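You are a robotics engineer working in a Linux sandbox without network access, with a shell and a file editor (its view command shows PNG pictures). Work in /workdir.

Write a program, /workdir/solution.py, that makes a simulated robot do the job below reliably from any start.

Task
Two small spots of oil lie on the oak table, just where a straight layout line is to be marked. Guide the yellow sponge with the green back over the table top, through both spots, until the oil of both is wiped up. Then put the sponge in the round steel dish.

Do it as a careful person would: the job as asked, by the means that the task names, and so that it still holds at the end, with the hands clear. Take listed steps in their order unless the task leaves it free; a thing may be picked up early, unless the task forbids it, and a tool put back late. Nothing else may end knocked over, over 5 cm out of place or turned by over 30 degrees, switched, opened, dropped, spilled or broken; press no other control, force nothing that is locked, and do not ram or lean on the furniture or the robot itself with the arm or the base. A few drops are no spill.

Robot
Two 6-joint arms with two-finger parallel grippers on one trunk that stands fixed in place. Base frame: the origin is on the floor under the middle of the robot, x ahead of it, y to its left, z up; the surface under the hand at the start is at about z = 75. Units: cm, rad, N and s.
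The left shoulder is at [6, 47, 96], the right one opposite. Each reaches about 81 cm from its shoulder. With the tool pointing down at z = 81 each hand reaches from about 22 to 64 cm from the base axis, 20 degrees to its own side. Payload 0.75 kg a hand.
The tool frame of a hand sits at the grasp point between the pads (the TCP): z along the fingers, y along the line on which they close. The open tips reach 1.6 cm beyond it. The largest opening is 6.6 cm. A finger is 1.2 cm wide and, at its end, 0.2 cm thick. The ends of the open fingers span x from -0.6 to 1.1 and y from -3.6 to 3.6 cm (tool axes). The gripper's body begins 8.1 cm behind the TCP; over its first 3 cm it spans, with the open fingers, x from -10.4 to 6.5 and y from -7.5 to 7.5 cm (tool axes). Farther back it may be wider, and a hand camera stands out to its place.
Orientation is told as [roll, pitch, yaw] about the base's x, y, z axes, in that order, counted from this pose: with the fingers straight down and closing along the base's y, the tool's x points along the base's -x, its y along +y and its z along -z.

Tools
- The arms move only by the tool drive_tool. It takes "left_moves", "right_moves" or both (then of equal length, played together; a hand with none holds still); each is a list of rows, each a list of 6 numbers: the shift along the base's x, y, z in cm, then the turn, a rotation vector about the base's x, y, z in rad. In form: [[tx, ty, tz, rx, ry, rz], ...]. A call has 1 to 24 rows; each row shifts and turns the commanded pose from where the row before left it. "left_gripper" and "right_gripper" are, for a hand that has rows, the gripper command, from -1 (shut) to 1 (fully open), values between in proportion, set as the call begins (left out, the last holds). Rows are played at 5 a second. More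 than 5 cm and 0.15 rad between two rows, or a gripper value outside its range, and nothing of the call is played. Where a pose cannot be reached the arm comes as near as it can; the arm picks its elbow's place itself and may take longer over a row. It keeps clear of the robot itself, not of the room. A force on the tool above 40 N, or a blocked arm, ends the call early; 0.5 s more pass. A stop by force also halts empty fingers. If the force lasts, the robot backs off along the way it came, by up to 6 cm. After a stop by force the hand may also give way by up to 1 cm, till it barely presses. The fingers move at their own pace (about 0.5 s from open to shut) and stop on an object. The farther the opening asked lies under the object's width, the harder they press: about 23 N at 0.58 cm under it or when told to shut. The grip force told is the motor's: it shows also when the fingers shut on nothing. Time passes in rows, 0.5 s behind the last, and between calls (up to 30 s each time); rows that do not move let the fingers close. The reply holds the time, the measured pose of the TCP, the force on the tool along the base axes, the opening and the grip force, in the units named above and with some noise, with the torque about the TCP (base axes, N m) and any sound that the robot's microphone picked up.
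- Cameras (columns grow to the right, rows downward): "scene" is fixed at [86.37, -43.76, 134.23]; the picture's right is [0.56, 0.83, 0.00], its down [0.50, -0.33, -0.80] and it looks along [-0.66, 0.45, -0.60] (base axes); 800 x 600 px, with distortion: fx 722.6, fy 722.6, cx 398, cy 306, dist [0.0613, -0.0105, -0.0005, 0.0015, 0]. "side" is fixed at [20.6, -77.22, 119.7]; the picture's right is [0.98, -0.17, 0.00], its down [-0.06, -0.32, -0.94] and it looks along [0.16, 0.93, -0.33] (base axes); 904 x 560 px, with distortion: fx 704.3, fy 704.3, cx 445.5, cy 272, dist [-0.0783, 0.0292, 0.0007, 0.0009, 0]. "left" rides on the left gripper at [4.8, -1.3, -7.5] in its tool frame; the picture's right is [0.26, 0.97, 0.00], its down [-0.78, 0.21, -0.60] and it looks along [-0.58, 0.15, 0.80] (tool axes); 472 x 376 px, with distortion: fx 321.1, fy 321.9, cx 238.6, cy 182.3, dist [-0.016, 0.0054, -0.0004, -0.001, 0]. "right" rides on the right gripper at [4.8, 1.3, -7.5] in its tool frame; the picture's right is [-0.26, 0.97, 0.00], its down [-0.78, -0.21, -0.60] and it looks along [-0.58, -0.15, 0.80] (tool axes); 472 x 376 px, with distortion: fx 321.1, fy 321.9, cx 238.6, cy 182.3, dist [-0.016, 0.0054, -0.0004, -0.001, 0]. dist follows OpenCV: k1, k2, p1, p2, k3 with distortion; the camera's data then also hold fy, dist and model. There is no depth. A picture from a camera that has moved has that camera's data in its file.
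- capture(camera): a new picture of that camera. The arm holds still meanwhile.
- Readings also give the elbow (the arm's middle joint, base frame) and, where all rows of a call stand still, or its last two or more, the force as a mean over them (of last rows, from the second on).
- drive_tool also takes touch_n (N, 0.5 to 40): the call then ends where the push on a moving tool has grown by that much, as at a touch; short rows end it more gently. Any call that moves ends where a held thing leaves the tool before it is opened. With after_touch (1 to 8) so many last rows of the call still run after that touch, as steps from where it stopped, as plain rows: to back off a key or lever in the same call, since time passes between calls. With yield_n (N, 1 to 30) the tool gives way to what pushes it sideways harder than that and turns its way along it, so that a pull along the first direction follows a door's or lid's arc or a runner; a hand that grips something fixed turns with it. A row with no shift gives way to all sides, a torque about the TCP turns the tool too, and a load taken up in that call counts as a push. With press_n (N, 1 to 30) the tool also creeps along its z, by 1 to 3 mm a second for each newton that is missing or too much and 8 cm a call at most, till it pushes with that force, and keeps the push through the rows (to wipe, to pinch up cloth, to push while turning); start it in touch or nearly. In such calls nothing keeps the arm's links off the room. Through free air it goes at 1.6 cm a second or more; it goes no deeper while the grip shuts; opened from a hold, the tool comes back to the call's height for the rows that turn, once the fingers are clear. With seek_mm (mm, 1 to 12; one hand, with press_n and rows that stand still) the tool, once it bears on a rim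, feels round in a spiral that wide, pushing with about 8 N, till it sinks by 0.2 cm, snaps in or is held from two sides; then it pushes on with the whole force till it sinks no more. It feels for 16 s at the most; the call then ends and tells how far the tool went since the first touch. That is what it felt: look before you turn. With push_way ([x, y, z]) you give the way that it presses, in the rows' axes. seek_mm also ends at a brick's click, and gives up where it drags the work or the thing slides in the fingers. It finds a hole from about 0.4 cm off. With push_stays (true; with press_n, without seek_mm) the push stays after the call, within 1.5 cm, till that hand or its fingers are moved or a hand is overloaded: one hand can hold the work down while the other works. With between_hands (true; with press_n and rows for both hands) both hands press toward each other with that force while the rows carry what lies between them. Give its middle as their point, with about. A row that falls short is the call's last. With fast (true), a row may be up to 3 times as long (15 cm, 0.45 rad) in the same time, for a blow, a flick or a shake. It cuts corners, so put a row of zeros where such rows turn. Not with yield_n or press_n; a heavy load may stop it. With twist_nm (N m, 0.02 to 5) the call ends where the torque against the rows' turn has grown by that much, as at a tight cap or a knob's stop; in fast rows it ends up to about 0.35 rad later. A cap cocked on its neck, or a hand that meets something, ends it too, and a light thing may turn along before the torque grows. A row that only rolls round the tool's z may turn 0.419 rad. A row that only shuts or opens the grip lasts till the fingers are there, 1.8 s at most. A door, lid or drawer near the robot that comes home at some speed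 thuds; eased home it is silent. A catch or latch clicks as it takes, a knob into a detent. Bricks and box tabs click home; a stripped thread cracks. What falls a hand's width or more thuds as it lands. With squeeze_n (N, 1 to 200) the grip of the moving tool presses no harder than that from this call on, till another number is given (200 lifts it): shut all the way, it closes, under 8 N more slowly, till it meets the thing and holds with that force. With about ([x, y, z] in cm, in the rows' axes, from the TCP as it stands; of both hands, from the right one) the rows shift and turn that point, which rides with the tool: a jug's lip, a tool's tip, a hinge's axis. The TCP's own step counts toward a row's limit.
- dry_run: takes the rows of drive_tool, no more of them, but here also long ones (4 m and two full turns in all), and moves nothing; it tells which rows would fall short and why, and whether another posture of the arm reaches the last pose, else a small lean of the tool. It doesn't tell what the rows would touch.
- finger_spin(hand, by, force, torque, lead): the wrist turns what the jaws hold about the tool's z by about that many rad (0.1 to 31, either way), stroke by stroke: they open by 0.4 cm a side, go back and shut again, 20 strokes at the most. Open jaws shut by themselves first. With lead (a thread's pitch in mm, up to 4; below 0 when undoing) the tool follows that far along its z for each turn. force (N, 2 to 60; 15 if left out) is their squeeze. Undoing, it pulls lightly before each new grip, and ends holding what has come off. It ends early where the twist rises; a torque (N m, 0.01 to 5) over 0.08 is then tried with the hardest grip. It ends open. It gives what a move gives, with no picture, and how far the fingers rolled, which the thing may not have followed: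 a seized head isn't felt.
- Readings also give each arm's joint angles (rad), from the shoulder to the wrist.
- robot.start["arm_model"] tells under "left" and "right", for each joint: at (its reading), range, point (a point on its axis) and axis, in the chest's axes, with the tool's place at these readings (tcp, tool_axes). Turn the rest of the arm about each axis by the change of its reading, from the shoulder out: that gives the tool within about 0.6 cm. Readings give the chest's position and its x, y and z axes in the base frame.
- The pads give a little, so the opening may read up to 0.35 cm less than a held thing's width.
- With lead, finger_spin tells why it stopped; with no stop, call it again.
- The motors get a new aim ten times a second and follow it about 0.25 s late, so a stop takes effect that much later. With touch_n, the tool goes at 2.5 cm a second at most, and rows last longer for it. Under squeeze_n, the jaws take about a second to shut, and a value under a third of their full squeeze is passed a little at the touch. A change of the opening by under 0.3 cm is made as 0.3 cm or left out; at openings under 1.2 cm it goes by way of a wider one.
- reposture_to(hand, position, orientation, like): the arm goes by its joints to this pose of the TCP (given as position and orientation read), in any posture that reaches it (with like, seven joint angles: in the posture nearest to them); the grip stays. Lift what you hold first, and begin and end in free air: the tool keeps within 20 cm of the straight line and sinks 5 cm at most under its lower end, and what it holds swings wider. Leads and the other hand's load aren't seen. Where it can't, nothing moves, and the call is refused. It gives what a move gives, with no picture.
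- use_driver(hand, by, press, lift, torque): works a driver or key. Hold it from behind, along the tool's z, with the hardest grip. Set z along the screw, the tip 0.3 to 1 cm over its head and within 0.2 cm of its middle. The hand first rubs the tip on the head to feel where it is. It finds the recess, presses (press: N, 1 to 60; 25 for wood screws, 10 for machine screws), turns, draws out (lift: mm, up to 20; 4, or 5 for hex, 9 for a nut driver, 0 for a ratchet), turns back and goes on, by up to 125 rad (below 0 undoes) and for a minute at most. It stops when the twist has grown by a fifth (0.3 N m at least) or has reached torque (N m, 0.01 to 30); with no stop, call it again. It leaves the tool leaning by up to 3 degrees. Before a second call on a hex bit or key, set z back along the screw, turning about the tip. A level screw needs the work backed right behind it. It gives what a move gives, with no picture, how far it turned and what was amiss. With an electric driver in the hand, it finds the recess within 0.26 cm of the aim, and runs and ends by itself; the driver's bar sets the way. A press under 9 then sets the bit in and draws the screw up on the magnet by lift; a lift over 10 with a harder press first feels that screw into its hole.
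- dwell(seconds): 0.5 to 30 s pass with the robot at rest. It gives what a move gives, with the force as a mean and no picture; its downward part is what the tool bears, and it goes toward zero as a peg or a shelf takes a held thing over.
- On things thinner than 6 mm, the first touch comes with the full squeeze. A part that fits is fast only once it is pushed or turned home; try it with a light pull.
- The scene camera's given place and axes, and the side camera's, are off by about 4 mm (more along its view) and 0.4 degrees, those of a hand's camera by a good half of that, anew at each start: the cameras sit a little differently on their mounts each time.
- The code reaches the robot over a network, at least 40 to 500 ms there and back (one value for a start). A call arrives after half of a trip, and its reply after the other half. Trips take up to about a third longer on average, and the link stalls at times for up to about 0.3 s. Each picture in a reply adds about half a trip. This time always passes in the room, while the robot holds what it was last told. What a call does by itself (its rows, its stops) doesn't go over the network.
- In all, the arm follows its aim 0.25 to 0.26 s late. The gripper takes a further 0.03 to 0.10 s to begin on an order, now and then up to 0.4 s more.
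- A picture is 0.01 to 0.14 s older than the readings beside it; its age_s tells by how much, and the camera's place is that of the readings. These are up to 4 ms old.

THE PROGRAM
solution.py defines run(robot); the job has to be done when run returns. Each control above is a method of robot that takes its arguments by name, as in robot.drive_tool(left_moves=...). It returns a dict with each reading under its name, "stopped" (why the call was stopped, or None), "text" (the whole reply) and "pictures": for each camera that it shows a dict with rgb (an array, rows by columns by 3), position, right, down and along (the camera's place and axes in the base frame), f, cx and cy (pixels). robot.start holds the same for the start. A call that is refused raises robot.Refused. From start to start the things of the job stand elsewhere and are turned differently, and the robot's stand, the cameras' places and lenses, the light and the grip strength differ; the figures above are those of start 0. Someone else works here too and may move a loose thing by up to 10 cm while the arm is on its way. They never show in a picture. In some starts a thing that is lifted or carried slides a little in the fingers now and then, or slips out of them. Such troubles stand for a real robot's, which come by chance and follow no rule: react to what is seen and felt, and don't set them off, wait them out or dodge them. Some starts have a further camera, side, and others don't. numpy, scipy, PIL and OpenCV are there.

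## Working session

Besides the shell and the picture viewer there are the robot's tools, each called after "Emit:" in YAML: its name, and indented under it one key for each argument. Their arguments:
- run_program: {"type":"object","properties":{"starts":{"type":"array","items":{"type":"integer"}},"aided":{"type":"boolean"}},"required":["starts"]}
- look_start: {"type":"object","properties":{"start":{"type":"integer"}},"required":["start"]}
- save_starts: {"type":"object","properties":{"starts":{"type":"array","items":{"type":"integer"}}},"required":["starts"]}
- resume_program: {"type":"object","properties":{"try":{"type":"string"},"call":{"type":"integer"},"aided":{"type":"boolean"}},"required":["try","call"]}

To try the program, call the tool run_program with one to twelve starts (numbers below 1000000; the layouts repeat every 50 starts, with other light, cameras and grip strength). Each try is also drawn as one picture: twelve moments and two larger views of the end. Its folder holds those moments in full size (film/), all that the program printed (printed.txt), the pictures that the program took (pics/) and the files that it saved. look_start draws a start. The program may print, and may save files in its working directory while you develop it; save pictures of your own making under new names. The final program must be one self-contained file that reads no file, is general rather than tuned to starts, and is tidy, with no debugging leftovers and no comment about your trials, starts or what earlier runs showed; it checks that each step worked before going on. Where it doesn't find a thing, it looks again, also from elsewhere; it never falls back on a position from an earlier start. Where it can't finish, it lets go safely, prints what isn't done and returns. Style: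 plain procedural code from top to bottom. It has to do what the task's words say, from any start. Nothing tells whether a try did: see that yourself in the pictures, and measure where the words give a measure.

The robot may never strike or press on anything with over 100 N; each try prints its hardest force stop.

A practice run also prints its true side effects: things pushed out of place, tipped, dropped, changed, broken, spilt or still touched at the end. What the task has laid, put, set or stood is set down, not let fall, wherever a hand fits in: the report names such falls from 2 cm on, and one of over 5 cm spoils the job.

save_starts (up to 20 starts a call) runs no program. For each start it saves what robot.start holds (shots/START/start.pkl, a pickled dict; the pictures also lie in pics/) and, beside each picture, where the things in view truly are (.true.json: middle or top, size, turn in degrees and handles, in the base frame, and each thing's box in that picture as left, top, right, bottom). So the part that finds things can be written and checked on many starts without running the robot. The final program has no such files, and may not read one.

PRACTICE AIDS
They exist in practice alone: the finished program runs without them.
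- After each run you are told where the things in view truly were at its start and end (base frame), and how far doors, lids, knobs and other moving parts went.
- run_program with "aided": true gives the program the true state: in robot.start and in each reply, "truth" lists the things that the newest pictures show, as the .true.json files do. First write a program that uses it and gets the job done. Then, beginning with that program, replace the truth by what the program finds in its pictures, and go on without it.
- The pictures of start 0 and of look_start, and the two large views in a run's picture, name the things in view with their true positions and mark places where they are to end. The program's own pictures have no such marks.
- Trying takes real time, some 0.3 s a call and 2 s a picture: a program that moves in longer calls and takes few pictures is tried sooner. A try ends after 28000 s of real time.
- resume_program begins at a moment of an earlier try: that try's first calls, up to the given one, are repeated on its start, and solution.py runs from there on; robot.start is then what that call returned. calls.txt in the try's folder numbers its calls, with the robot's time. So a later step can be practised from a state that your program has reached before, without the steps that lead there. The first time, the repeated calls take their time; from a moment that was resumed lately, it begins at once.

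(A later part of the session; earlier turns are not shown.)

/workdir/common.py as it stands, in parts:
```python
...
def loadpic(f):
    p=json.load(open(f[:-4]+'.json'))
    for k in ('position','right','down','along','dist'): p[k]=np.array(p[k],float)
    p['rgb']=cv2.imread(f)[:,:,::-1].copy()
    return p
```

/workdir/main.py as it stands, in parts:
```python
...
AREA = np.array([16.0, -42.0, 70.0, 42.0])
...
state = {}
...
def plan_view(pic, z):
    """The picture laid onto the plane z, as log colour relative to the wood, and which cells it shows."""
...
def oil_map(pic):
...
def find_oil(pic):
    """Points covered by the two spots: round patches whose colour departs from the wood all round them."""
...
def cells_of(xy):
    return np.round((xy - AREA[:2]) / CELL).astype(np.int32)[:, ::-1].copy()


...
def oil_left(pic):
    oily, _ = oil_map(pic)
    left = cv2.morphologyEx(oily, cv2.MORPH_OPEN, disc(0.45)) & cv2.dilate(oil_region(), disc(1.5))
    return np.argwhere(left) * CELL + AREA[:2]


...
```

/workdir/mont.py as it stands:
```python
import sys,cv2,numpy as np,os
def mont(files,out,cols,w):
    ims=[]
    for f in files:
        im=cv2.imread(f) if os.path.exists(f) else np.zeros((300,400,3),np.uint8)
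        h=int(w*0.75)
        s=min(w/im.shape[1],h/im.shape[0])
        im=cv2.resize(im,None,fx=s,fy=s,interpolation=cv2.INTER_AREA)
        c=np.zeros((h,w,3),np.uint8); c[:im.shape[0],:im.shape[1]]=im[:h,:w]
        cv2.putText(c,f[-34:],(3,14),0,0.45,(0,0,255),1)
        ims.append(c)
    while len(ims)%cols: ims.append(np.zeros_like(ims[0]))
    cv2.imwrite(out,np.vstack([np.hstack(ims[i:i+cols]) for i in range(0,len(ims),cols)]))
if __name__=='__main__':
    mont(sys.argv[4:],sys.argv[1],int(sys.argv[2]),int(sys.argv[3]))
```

Emit:
run_program:
  starts: [42,45,49,2009,2021,2025,2038,2195]

```text
start 42: the program ran to its end; ended at 204 s after 121 calls; force stops 0; side effects: none; picture: runs/040_start42/film.png
truly, at the start (base frame, cm): sponge middle [46.5, 13.3, 76.6]; parts dish top [50.1, -8.8, 76.4], turned -180.0 degrees; steel parts dish middle [50.1, -8.8, 77.1], turned -180.0 degrees; hex key middle [49.5, 24.0, 75.2], turned -86.0 degrees; green practice cube middle [49.3, 34.7, 76.8], turned -88.0 degrees; blue practice cube middle [49.3, 38.5, 76.8], turned -90.0 degrees; black practice cube middle [53.1, 38.5, 76.8], turned -89.0 degrees; cube tray middle [51.2, 38.5, 75.8], turned -90.0 degrees; red practice cube middle [49.3, 42.3, 76.8], turned -92.0 degrees
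truly, at the end (base frame, cm): sponge middle [50.5, -8.8, 78.0]; parts dish top [50.0, -8.9, 76.4], turned -180.0 degrees; turntable power switch middle [30.2, -65.0, 82.3], turned to 0.0 degrees (shut 0.0, open 60.0); red practice cube middle [49.3, 42.3, 76.8], turned -92.0 degrees; blue practice cube middle [49.3, 38.5, 76.8], turned -90.0 degrees; turntable mode switch middle [30.2, -70.5, 82.3], turned to 0.0 degrees (shut 0.0, open 60.0); green practice cube middle [49.3, 34.7, 76.8], turned -88.0 degrees; yellow practice cube middle [53.1, 42.3, 76.8], turned -91.0 degrees; cube tray middle [51.2, 38.5, 75.8], turned -90.0 degrees; black practice cube middle [53.1, 38.5, 76.8], turned -89.0 degrees; turntable speed switch middle [30.2, -76.0, 82.3], turned to 0.0 degrees (shut 0.0, open 60.0); hex key middle [49.5, 24.0, 75.2], turned -86.0 degrees; turntable disc middle [44.5, -76.0, 82.2], turned to 0.0 degrees (shut 0.0, open 360.0); turntable reset button middle [30.2, -81.5, 81.7], slid to -0.0 (shut 0.0, open 0.3)
truly, parts that move: yellow box stop release knob turns from 0 (shut) to 40 (open) degrees: -0 at the start, -0 to -0 on the way, -0 at the end; turntable power switch turns from 0 (shut) to 60 (open) degrees: 0 at the start, 0 to 0 on the way, 0 at the end; turntable mode switch turns from 0 (shut) to 60 (open) degrees: 0 at the start, 0 to 0 on the way, 0 at the end; turntable speed switch turns from 0 (shut) to 60 (open) degrees: 0 at the start, 0 to 0 on the way, 0 at the end; turntable disc turns from 0 (shut) to 360 (open) degrees: 0 at the start, 0 to 0 on the way, 0 at the end; turntable reset button slides from 0 (shut) to 3 (open) mm: -0 at the start, -0 to -0 on the way, -0 at the end
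Done.
sponge [46.2 13.3 78.2] left y-2.1 t0.00 s52 STOP(30s stopped in row 4 (left hand): the held t w3.7) oh4.8 grasp [ 0.2 -0.2] slide6.4 LETGO True | sponge [31.1  4.1 78.2] right y2.1 t0.40 s53 oh4.0 grasp [-0.1  0.1] oh2.9 oil0 oh3.0 oil0 film0.026 oh3.1 oil0 film0.007 oh3.1 slide5.7 LETGO True | sponge [50.3 -8.7 79.6] flat

start 45: the program ran to its end; ended at 215 s after 124 calls; force stops 0; side effects: none; picture: runs/040_start45/film.png
truly, at the start (base frame, cm): sponge middle [34.9, 6.4, 76.6]; parts dish top [47.0, -10.0, 76.4], turned -90.0 degrees; hex key middle [44.5, 24.0, 75.2], turned -86.0 degrees; steel parts dish middle [47.0, -10.0, 77.1], turned -90.0 degrees; green practice cube middle [44.3, 34.7, 76.8], turned -88.0 degrees; blue practice cube middle [44.3, 38.5, 76.8], turned -90.0 degrees; black practice cube middle [48.1, 38.5, 76.8], turned -89.0 degrees; cube tray middle [46.2, 38.5, 75.8], turned -90.0 degrees; red practice cube middle [44.3, 42.3, 76.8], turned -92.0 degrees
truly, at the end (base frame, cm): sponge middle [47.7, -9.8, 78.0]; parts dish top [47.0, -10.1, 76.4], turned -91.0 degrees; red practice cube middle [44.3, 42.3, 76.8], turned -92.0 degrees; blue practice cube middle [44.3, 38.5, 76.8], turned -90.0 degrees; green practice cube middle [44.3, 34.7, 76.8], turned -88.0 degrees; yellow practice cube middle [48.1, 42.3, 76.8], turned -91.0 degrees; black practice cube middle [48.1, 38.5, 76.8], turned -89.0 degrees; cube tray middle [46.2, 38.5, 75.8], turned -90.0 degrees; thumb screw middle [47.5, 49.8, 76.4], turned -90.0 degrees; thumb screw middle [47.5, 53.4, 76.4], turned -90.0 degrees; thumb screw middle [47.5, 57.0, 76.4], turned -90.0 degrees; hex key middle [44.5, 24.0, 75.2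], turned -86.0 degrees; yellow box stop release knob middle [63.5, 39.7, 87.4], turned to -0.0 degrees (shut 0.0, open 40.0); yellow box stop button middle [63.5, 39.7, 86.2], slid to -0.0 (shut 0.0, open 0.5); yellow stop box middle [63.5, 40.4, 82.3], turned -90.0 degrees; steel parts dish middle [47.0, -10.1, 77.1], turned -91.0 degrees
truly, parts that move: yellow box stop release knob turns from 0 (shut) to 40 (open) degrees: -0 at the start, -0 to -0 on the way, -0 at the end; yellow box stop button slides from 0 (shut) to 5 (open) mm: -0 at the start, -0 to -0 on the way, -0 at the end
Done.
sponge [34.2  7.  78.2] left y-0.8 t0.00 s49 STOP(32s stopped in row 2 (left hand): the held t w3.6) oh4.3 grasp [ 0.7 -0.5] slide6.6 LETGO True | sponge [30.8  6.2 78.2] right y2.1 t0.40 s55 STOP(91s stopped in row 2 (right hand): the held  w3.7) oh3.6 grasp [ 0.7 -0.8] oh3.7 oil0 oh3.6 oil0 film0.024 oh3.7 oil0 film0.005 oh2.7 slide5.3 LETGO True | sponge [47.3 -9.2 79.6] flat

start 49: the program ran to its end; ended at 173 s after 111 calls; force stops 0; side effects: none; picture: runs/040_start49/film.png
truly, at the start (base frame, cm): sponge middle [33.3, 17.2, 76.6]; parts dish top [52.0, -5.0, 76.4], turned -90.0 degrees; hex key middle [49.5, 29.0, 75.2], turned -86.0 degrees; steel parts dish middle [52.0, -5.0, 77.1], turned -90.0 degrees; green practice cube middle [49.3, 39.7, 76.8], turned -88.0 degrees; blue practice cube middle [49.3, 43.5, 76.8], turned -90.0 degrees; cube tray middle [51.2, 43.5, 75.8], turned -90.0 degrees; red practice cube middle [49.3, 47.3, 76.8], turned -92.0 degrees; yellow box stop release knob middle [68.5, 44.7, 87.4], turned to -0.0 degrees (shut 0.0, open 40.0)
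truly, at the end (base frame, cm): sponge middle [52.1, -4.6, 78.0]; parts dish top [52.0, -5.0, 76.4], turned -90.0 degrees; turntable power switch middle [30.2, -60.0, 82.3], turned to 0.0 degrees (shut 0.0, open 60.0); turntable mode switch middle [30.2, -65.5, 82.3], turned to 0.0 degrees (shut 0.0, open 60.0); blue practice cube middle [49.3, 43.5, 76.8], turned -90.0 degrees; green practice cube middle [49.3, 39.7, 76.8], turned -88.0 degrees; turntable speed switch middle [30.2, -71.0, 82.3], turned to 0.0 degrees (shut 0.0, open 60.0); cube tray middle [51.2, 43.5, 75.8], turned -90.0 degrees; turntable disc middle [44.5, -71.0, 82.2], turned to 0.0 degrees (shut 0.0, open 360.0); hex key middle [49.5, 29.0, 75.2], turned -86.0 degrees; yellow box stop release knob middle [68.5, 44.7, 87.4], turned to -0.0 degrees (shut 0.0, open 40.0); turntable start button middle [30.2, -82.0, 81.7], slid to -0.0 (shut 0.0, open 0.3)
truly, parts that move: yellow box stop release knob turns from 0 (shut) to 40 (open) degrees: -0 at the start, -0 to -0 on the way, -0 at the end; turntable power switch turns from 0 (shut) to 60 (open) degrees: 0 at the start, 0 to 0 on the way, 0 at the end; turntable mode switch turns from 0 (shut) to 60 (open) degrees: 0 at the start, 0 to 0 on the way, 0 at the end; turntable speed switch turns from 0 (shut) to 60 (open) degrees: 0 at the start, 0 to 0 on the way, 0 at the end; turntable disc turns from 0 (shut) to 360 (open) degrees: 0 at the start, 0 to 0 on the way, 0 at the end; turntable start button slides from 0 (shut) to 3 (open) mm: -0 at the start, -0 to -0 on the way, -0 at the end; yellow box stop button slides from 0 (shut) to 5 (open) mm: -0 at the start, -0 to -0 on the way, -0 at the end
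Done.
sponge [32.6 17.7 78.2] left y0.4 t0.00 s40 oh4.6 grasp [ 0.8 -0.7] slide6.4 LETGO True | sponge [30.8  9.8 78.2] right y1.8 t0.40 s56 oh5.5 grasp [ 0.7 -0.9] oh5.1 oil0 oh5.3 oil0 film0.014 oh5.2 slide5.2 LETGO True | sponge [51.4 -4.  79.6] flat

start 2009: the program ran to its end; ended at 213 s after 114 calls; force stops 0; side effects: none; picture: runs/040_start2009/film.png
truly, at the start (base frame, cm): sponge middle [35.8, 7.3, 76.6]; parts dish top [52.0, -10.0, 76.4], turned -90.0 degrees; hex key middle [49.5, 24.0, 75.2], turned -86.0 degrees; steel parts dish middle [52.0, -10.0, 77.1], turned -90.0 degrees; green practice cube middle [49.3, 34.7, 76.8], turned -88.0 degrees; blue practice cube middle [49.3, 38.5, 76.8], turned -90.0 degrees; cube tray middle [51.2, 38.5, 75.8], turned -90.0 degrees; black practice cube middle [53.1, 38.5, 76.8], turned -89.0 degrees; red practice cube middle [49.3, 42.3, 76.8], turned -92.0 degrees; yellow practice cube middle [53.1, 42.3, 76.8], turned -91.0 degrees
truly, at the end (base frame, cm): sponge middle [51.7, -9.1, 78.0]; parts dish top [51.7, -9.8, 76.4], turned -86.0 degrees; turntable mode switch middle [30.2, -70.5, 82.3], turned to 0.0 degrees (shut 0.0, open 60.0); turntable power switch middle [30.2, -65.0, 82.3], turned to 0.0 degrees (shut 0.0, open 60.0); turntable speed switch middle [30.2, -76.0, 82.3], turned to 0.0 degrees (shut 0.0, open 60.0); turntable reset button middle [30.2, -81.5, 81.7], slid to -0.0 (shut 0.0, open 0.3); turntable disc middle [44.5, -76.0, 82.2], turned to 0.0 degrees (shut 0.0, open 360.0); turntable start button middle [30.2, -87.0, 81.7], slid to -0.0 (shut 0.0, open 0.3); red practice cube middle [49.3, 42.3, 76.8], turned -92.0 degrees; blue practice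 cube middle [49.3, 38.5, 76.8], turned -90.0 degrees; green practice cube middle [49.3, 34.7, 76.8], turned -88.0 degrees; yellow practice cube middle [53.1, 42.3, 76.8], turned -91.0 degrees; cube tray middle [51.2, 38.5, 75.8], turned -90.0 degrees; black practice cube middle [53.1, 38.5, 76.8], turned -89.0 degrees; thumb screw middle [52.5, 49.8, 76.4], turned -90.0 degrees; thumb screw middle [52.5, 53.4, 76.4], turned -90.0 degrees
truly, parts that move: yellow box stop release knob turns from 0 (shut) to 40 (open) degrees: -0 at the start, -0 to -0 on the way, -0 at the end; yellow box stop button slides from 0 (shut) to 5 (open) mm: -0 at the start, -0 to -0 on the way, -0 at the end; turntable mode switch turns from 0 (shut) to 60 (open) degrees: 0 at the start, 0 to 0 on the way, 0 at the end; turntable speed switch turns from 0 (shut) to 60 (open) degrees: 0 at the start, 0 to 0 on the way, 0 at the end; turntable power switch turns from 0 (shut) to 60 (open) degrees: 0 at the start, 0 to 0 on the way, 0 at the end; turntable disc turns from 0 (shut) to 360 (open) degrees: 0 at the start, 0 to 0 on the way, 0 at the end; turntable reset button slides from 0 (shut) to 3 (open) mm: -0 at the start, -0 to -0 on the way, -0 at the end; turntable start button slides from 0 (shut) to 3 (open) mm: -0 at the start, -0 to -0 on the way, -0 at the end
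Done.
sponge [34.   5.8 78.2] left y-0.5 t0.00 s50 STOP(36s stopped in row 1 (left hand): the held t w3.5) oh4.5 grasp [1.8 1.4] slide6.3 LETGO True | sponge [30.9  4.2 78.2] right y2.1 t0.40 s53 STOP(97s stopped in row 1 (right hand): the held  w3.5) oh4.1 grasp [2.  1.1] oh3.5 oil0 oh3.1 oil0 film0.015 oh3.3 slide5.8 LETGO True | sponge [ 49.9 -10.1  79.6] flat

start 2021: the program ran to its end; ended at 130 s after 86 calls; force stops 0; side effects: none; picture: runs/040_start2021/film.png
truly, at the start (base frame, cm): sponge middle [37.7, 7.1, 76.6]; parts dish top [50.8, -7.8, 76.4], turned 2.0 degrees; hex key middle [49.5, 24.0, 75.2], turned -86.0 degrees; steel parts dish middle [50.8, -7.8, 77.1], turned 2.0 degrees; green practice cube middle [49.3, 34.7, 76.8], turned -88.0 degrees; blue practice cube middle [49.3, 38.5, 76.8], turned -90.0 degrees; black practice cube middle [53.1, 38.5, 76.8], turned -89.0 degrees; cube tray middle [51.2, 38.5, 75.8], turned -90.0 degrees; red practice cube middle [49.3, 42.3, 76.8], turned -92.0 degrees; turntable power switch middle [30.2, -65.0, 82.3], turned to 0.0 degrees (shut 0.0, open 60.0); yellow practice cube middle [53.1, 42.3, 76.8], turned -91.0 degrees
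truly, at the end (base frame, cm): sponge middle [51.0, -7.3, 78.0]; parts dish top [50.6, -8.0, 76.4], turned 1.0 degrees; turntable power switch middle [30.2, -65.0, 82.3], turned to 0.0 degrees (shut 0.0, open 60.0); red practice cube middle [49.3, 42.3, 76.8], turned -92.0 degrees; blue practice cube middle [49.3, 38.5, 76.8], turned -90.0 degrees; green practice cube middle [49.3, 34.7, 76.8], turned -88.0 degrees; turntable mode switch middle [30.2, -70.5, 82.3], turned to 0.0 degrees (shut 0.0, open 60.0); yellow practice cube middle [53.1, 42.3, 76.8], turned -91.0 degrees; cube tray middle [51.2, 38.5, 75.8], turned -90.0 degrees; black practice cube middle [53.1, 38.5, 76.8], turned -89.0 degrees; thumb screw middle [52.5, 49.8, 76.4], turned -90.0 degrees; thumb screw middle [52.5, 53.4, 76.4], turned -90.0 degrees; turntable speed switch middle [30.2, -76.0, 82.3], turned to 0.0 degrees (shut 0.0, open 60.0); hex key middle [49.5, 24.0, 75.2], turned -86.0 degrees; turntable disc middle [44.5, -76.0, 82.2], turned to 0.0 degrees (shut 0.0, open 360.0); yellow box stop release knob middle [68.5, 39.7, 87.4], turned to -0.0 degrees (shut 0.0, open 40.0)
truly, parts that move: turntable power switch turns from 0 (shut) to 60 (open) degrees: 0 at the start, 0 to 0 on the way, 0 at the end; yellow box stop release knob turns from 0 (shut) to 40 (open) degrees: -0 at the start, -0 to -0 on the way, -0 at the end; turntable mode switch turns from 0 (shut) to 60 (open) degrees: 0 at the start, 0 to 0 on the way, 0 at the end; turntable speed switch turns from 0 (shut) to 60 (open) degrees: 0 at the start, 0 to 0 on the way, 0 at the end; turntable disc turns from 0 (shut) to 360 (open) degrees: 0 at the start, 0 to 0 on the way, 0 at the end; yellow box stop button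 slides from 0 (shut) to 5 (open) mm: -0 at the start, -0 to -0 on the way, -0 at the end
Done.
sponge [37.6  7.1 78.2] right y1.4 t0.40 s55 STOP(28s stopped in row 4 (right hand): the held  w3.8) oh9.2 grasp [-0.1  1. ] oh8.8 oil0 oh8.7 oil0 film0.016 oh8.8 slide5.2 STOP(109s stopped in row 2 (right hand): the held  w3.5) slide2.1 LETGO True | sponge [50.8 -7.2 79.6] flat

start 2025: the program ran to its end; ended at 184 s after 120 calls; force stops 0; side effects: none; picture: runs/040_start2025/film.png
truly, at the start (base frame, cm): sponge middle [42.5, 19.7, 76.6]; parts dish top [49.7, -11.8, 76.4], turned -88.0 degrees; steel parts dish middle [49.7, -11.8, 77.1], turned -88.0 degrees; hex key middle [49.5, 24.0, 75.2], turned -86.0 degrees; green practice cube middle [49.3, 34.7, 76.8], turned -88.0 degrees; blue practice cube middle [49.3, 38.5, 76.8], turned -90.0 degrees; black practice cube middle [53.1, 38.5, 76.8], turned -89.0 degrees; cube tray middle [51.2, 38.5, 75.8], turned -90.0 degrees; red practice cube middle [49.3, 42.3, 76.8], turned -92.0 degrees
truly, at the end (base frame, cm): sponge middle [49.4, -11.0, 78.0]; parts dish top [49.3, -11.7, 76.4], turned -84.0 degrees; turntable power switch middle [30.2, -65.0, 82.3], turned to 0.0 degrees (shut 0.0, open 60.0); red practice cube middle [49.3, 42.3, 76.8], turned -92.0 degrees; blue practice cube middle [49.3, 38.5, 76.8], turned -90.0 degrees; green practice cube middle [49.3, 34.7, 76.8], turned -88.0 degrees; turntable mode switch middle [30.2, -70.5, 82.3], turned to 0.0 degrees (shut 0.0, open 60.0); yellow practice cube middle [53.1, 42.3, 76.8], turned -91.0 degrees; cube tray middle [51.2, 38.5, 75.8], turned -90.0 degrees; black practice cube middle [53.1, 38.5, 76.8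], turned -89.0 degrees; thumb screw middle [52.5, 49.8, 76.4], turned -90.0 degrees; thumb screw middle [52.5, 53.4, 76.4], turned -90.0 degrees; turntable speed switch middle [30.2, -76.0, 82.3], turned to 0.0 degrees (shut 0.0, open 60.0); hex key middle [49.5, 24.0, 75.2], turned -86.0 degrees; turntable disc middle [44.5, -76.0, 82.2], turned to 0.0 degrees (shut 0.0, open 360.0); yellow box stop release knob middle [68.5, 39.7, 87.4], turned to -0.0 degrees (shut 0.0, open 40.0)
truly, parts that move: yellow box stop release knob turns from 0 (shut) to 40 (open) degrees: -0 at the start, -0 to -0 on the way, -0 at the end; turntable power switch turns from 0 (shut) to 60 (open) degrees: 0 at the start, 0 to 0 on the way, 0 at the end; turntable mode switch turns from 0 (shut) to 60 (open) degrees: 0 at the start, 0 to 0 on the way, 0 at the end; turntable speed switch turns from 0 (shut) to 60 (open) degrees: 0 at the start, 0 to 0 on the way, 0 at the end; turntable disc turns from 0 (shut) to 360 (open) degrees: 0 at the start, 0 to 0 on the way, 0 at the end
Done.
sponge [44.3 20.4 78.2] left y-1.4 t0.00 s47 STOP(30s stopped in row 3 (left hand): the held t w3.6) oh4.2 grasp [-2.1 -1.7] slide6.5 LETGO True | sponge [31.4  4.4 78.2] right y2.1 t0.40 s53 STOP(85s stopped in row 2 (right hand): the held  w3.0) STOP(86s stopped in row 3 (right hand): the held  w3.8) oh4.2 grasp [-1.8 -1.5] oh3.5 oil0 oh3.6 oil0 film0.010 oh3.5 slide5.6 LETGO True | sponge [ 51.  -10.   79.6] flat

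start 2038: the program ran to its end; ended at 318 s after 165 calls; force stops 1, the hardest at 40 N; side effects: none; picture: runs/040_start2038/film.png
truly, at the start (base frame, cm): sponge middle [33.4, 17.5, 76.6]; parts dish top [44.6, -11.8, 76.4], turned -92.0 degrees; steel parts dish middle [44.6, -11.8, 77.1], turned -92.0 degrees; hex key middle [44.5, 24.0, 75.2], turned -86.0 degrees; green practice cube middle [44.3, 34.7, 76.8], turned -88.0 degrees; blue practice cube middle [44.3, 38.5, 76.8], turned -90.0 degrees; black practice cube middle [48.1, 38.5, 76.8], turned -89.0 degrees; cube tray middle [46.2, 38.5, 75.8], turned -90.0 degrees; red practice cube middle [44.3, 42.3, 76.8], turned -92.0 degrees; yellow practice cube middle [48.1, 42.3, 76.8], turned -91.0 degrees; yellow box stop release knob middle [63.5, 39.7, 87.4], turned to -0.0 degrees (shut 0.0, open 40.0)
truly, at the end (base frame, cm): sponge middle [45.3, -11.7, 78.0]; parts dish top [44.6, -11.9, 76.4], turned -93.0 degrees; turntable power switch middle [25.2, -65.0, 82.3], turned to 0.0 degrees (shut 0.0, open 60.0); red practice cube middle [44.3, 42.3, 76.8], turned -92.0 degrees; blue practice cube middle [44.3, 38.5, 76.8], turned -90.0 degrees; green practice cube middle [44.3, 34.7, 76.8], turned -88.0 degrees; yellow practice cube middle [48.1, 42.3, 76.8], turned -91.0 degrees; black practice cube middle [48.1, 38.5, 76.8], turned -89.0 degrees; cube tray middle [46.2, 38.5, 75.8], turned -90.0 degrees; thumb screw middle [47.5, 49.8, 76.4], turned -90.0 degrees; thumb screw middle [47.5, 53.4, 76.4], turned -90.0 degrees; turntable mode switch middle [25.2, -70.5, 82.3], turned to 0.0 degrees (shut 0.0, open 60.0); yellow box stop release knob middle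 [63.5, 39.7, 87.4], turned to -0.0 degrees (shut 0.0, open 40.0); hex key middle [44.5, 24.0, 75.2], turned -86.0 degrees; turntable speed switch middle [25.2, -76.0, 82.3], turned to 0.0 degrees (shut 0.0, open 60.0); turntable disc middle [39.5, -76.0, 82.2], turned to 0.0 degrees (shut 0.0, open 360.0)
truly, parts that move: yellow box stop release knob turns from 0 (shut) to 40 (open) degrees: -0 at the start, -0 to -0 on the way, -0 at the end; turntable power switch turns from 0 (shut) to 60 (open) degrees: 0 at the start, 0 to 0 on the way, 0 at the end; turntable mode switch turns from 0 (shut) to 60 (open) degrees: 0 at the start, 0 to 0 on the way, 0 at the end; turntable speed switch turns from 0 (shut) to 60 (open) degrees: 0 at the start, 0 to 0 on the way, 0 at the end; turntable disc turns from 0 (shut) to 360 (open) degrees: 0 at the start, 0 to 0 on the way, 0 at the end; turntable reset button slides from 0 (shut) to 3 (open) mm: -0 at the start, -0 to -0 on the way, -0 at the end
Not done: the sponge is in the dish, but the oil is not all wiped up.
sponge [32.3 16.8 78.2] left y-0.6 t0.00 s40 oh4.4 grasp [1.2 0.6] slide6.6 LETGO True | sponge [31.1  3.9 78.2] right y2.1 t0.40 s53 oh4.5 grasp [0.8 1.1] oh3.4 oil130 oh3.2 oil70 oh3.2 oil109 oh3.9 oil91 oh4.7 oil43 oh5.8 oil99 oh6.4 oil123 STOP(277s stopped in row 17 (right hand): the forc w3.8) WIPE False oh5.9 slide5.4 LETGO True | sponge [ 44.7 -12.6  79.6] flat

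start 2195: the program ran to its end; ended at 170 s after 115 calls; force stops 0; side effects: none; picture: runs/040_start2195/film.png
truly, at the start (base frame, cm): sponge middle [34.9, 6.4, 76.6]; parts dish top [47.0, -10.0, 76.4], turned -90.0 degrees; hex key middle [44.5, 24.0, 75.2], turned -86.0 degrees; steel parts dish middle [47.0, -10.0, 77.1], turned -90.0 degrees; green practice cube middle [44.3, 34.7, 76.8], turned -88.0 degrees; blue practice cube middle [44.3, 38.5, 76.8], turned -90.0 degrees; black practice cube middle [48.1, 38.5, 76.8], turned -89.0 degrees; cube tray middle [46.2, 38.5, 75.8], turned -90.0 degrees; red practice cube middle [44.3, 42.3, 76.8], turned -92.0 degrees; yellow practice cube middle [48.1, 42.3, 76.8], turned -91.0 degrees
truly, at the end (base frame, cm): sponge middle [47.6, -9.7, 78.0]; parts dish top [47.0, -10.0, 76.4], turned -90.0 degrees; turntable mode switch middle [25.2, -70.5, 82.3], turned to 0.0 degrees (shut 0.0, open 60.0); turntable speed switch middle [25.2, -76.0, 82.3], turned to 0.0 degrees (shut 0.0, open 60.0); turntable power switch middle [25.2, -65.0, 82.3], turned to 0.0 degrees (shut 0.0, open 60.0); turntable disc middle [39.5, -76.0, 82.2], turned to 0.0 degrees (shut 0.0, open 360.0); turntable reset button middle [25.2, -81.5, 81.7], slid to -0.0 (shut 0.0, open 0.3); turntable start button middle [25.2, -87.0, 81.7], slid to -0.0 (shut 0.0, open 0.3); red practice cube middle [44.3, 42.3, 76.8], turned -92.0 degrees; blue practice cube middle [44.3, 38.5, 76.8], turned -90.0 degrees; green practice cube middle [44.3, 34.7, 76.8], turned -88.0 degrees; yellow practice cube middle [48.1, 42.3, 76.8], turned -91.0 degrees; black practice cube middle [48.1, 38.5, 76.8], turned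 -89.0 degrees; cube tray middle [46.2, 38.5, 75.8], turned -90.0 degrees; thumb screw middle [47.5, 49.8, 76.4], turned -90.0 degrees; thumb screw middle [47.5, 53.4, 76.4], turned -90.0 degrees
truly, parts that move: yellow box stop release knob turns from 0 (shut) to 40 (open) degrees: -0 at the start, -0 to -0 on the way, -0 at the end; turntable mode switch turns from 0 (shut) to 60 (open) degrees: 0 at the start, 0 to 0 on the way, 0 at the end; turntable speed switch turns from 0 (shut) to 60 (open) degrees: 0 at the start, 0 to 0 on the way, 0 at the end; turntable power switch turns from 0 (shut) to 60 (open) degrees: 0 at the start, 0 to 0 on the way, 0 at the end; turntable disc turns from 0 (shut) to 360 (open) degrees: 0 at the start, 0 to 0 on the way, 0 at the end; turntable reset button slides from 0 (shut) to 3 (open) mm: -0 at the start, -0 to -0 on the way, -0 at the end; turntable start button slides from 0 (shut) to 3 (open) mm: -0 at the start, -0 to -0 on the way, -0 at the end; yellow box stop button slides from 0 (shut) to 5 (open) mm: -0 at the start, -0 to -0 on the way, -0 at the end
Done.
sponge [34.8  6.7 78.2] left y-0.8 t0.00 s50 oh4.7 grasp [ 0.1 -0.3] slide6.5 LETGO True | sponge [30.7  6.3 78.2] right y2.1 t0.40 s55 oh4.8 grasp [ 0.1 -0.5] oh3.4 oil0 oh3.3 oil0 film0.017 oh3.5 slide5.3 LETGO True | sponge [47.8 -9.3 79.6] flat
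```

```bash
cd /workdir; cat > t_left.py <<'EOF'
import sys, glob, numpy as np, cv2
from common import loadpic
import main as M
fs = sorted(glob.glob(f"runs/{sys.argv[1]}/pics/*_scene.png"))
M.state["oil"] = M.find_oil(loadpic(fs[1])); c = M.state["oil"].mean(0)
i0, j0 = max(0, int((c[0] - 8 - M.AREA[0]) / M.CELL)), int((c[1] - 11 - M.AREA[1]) / M.CELL)
tiles = []
for f in [fs[1]] + fs[int(sys.argv[2]):int(sys.argv[3])] + fs[-1:]:
    p = loadpic(f); colour, seen = M.plan_view(p, 75); oily, clean = M.oil_map(p)
    v = np.clip(np.exp(1.6 * colour) * [220, 180, 130], 0, 255).astype(np.uint8)[..., ::-1]
    m = np.zeros_like(v); m[clean] = (90, 90, 90); m[oily > 0] = (0, 255, 255)
    left = M.cells_of(M.oil_left(p)); m[left[:, 1], left[:, 0]] = (0, 0, 255)
    a = cv2.resize(np.vstack([x[i0:i0 + 110, j0:j0 + 147] for x in (v, m)]), None, fx=1.6, fy=1.6)
    cv2.putText(a, f[-13:-10] + " %d" % len(left), (3, 14), 0, 0.5, (0, 0, 255), 1); tiles.append(a)
cv2.imwrite("view/m.png", np.hstack(tiles))
EOF
python t_left.py 040_start2038 11 16; grep -n -B12 "STOP(277" runs/040_start2038/log.txt | cut -c1-110; python mont.py view/n.png 3 400 $(ls runs/040_start2021/pics/*_right.png | sed -n '10,12p'); python -c "
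import cv2, numpy as np
a, b = cv2.imread('view/m.png'), cv2.imread('view/n.png'); w = max(a.shape[1], b.shape[1])
cv2.imwrite('view/m.png', np.vstack([np.pad(x, ((0, 0), (0, w - x.shape[1]), (0, 0))) for x in (a, b)]))"
```

```text
153-   r t 262.9 p [ 30.2 -22.   76.8] err [0.  0.9 0.8] F [4.9, 14.4, 2.7] w 3.88 8.3
154-   r t 265.3 p [ 29.5 -23.4  81.4] err [-0.7 -0.5 -0.6] F [-0.6, -1.3, -11.7] w 3.83 7.6
155-   r t 267.4 p [ 31.3 -30.4  82. ] err [-0.4 -0.  -0.1] F [8.9, 6.9, -7.0] w 3.83 7.5
156-carry right [ 30.7 -31.5] 0.56 True height 4.4
157-oh6.4
158-oil123
159-   rim [ 43.8 -12.8] 96
160-find_dish [ 43.8 -12.8]
161-   r t 270.5 p [ 29.9 -23.2  82.4] err [-0.3 -0.2  0.3] F [-7.1, -8.6, 2.5] w 3.83 7.0
162-carry right [ 29.4 -24.1] 0.78 True height 4.8
163-   r t 273.0 p [ 30.3 -22.6  76.9] err [0.1 0.3 0.9] F [-5.0, 0.7, 11.7] w 3.88 8.8
164-   r t 277.1 p [ 30.6 -10.6  76.7] err [0. 0. 0.] F [2.8, 6.9, 3.2] w 3.83 6.6
165:STOP(277s stopped in row 17 (right hand): the forc w3.8)
```

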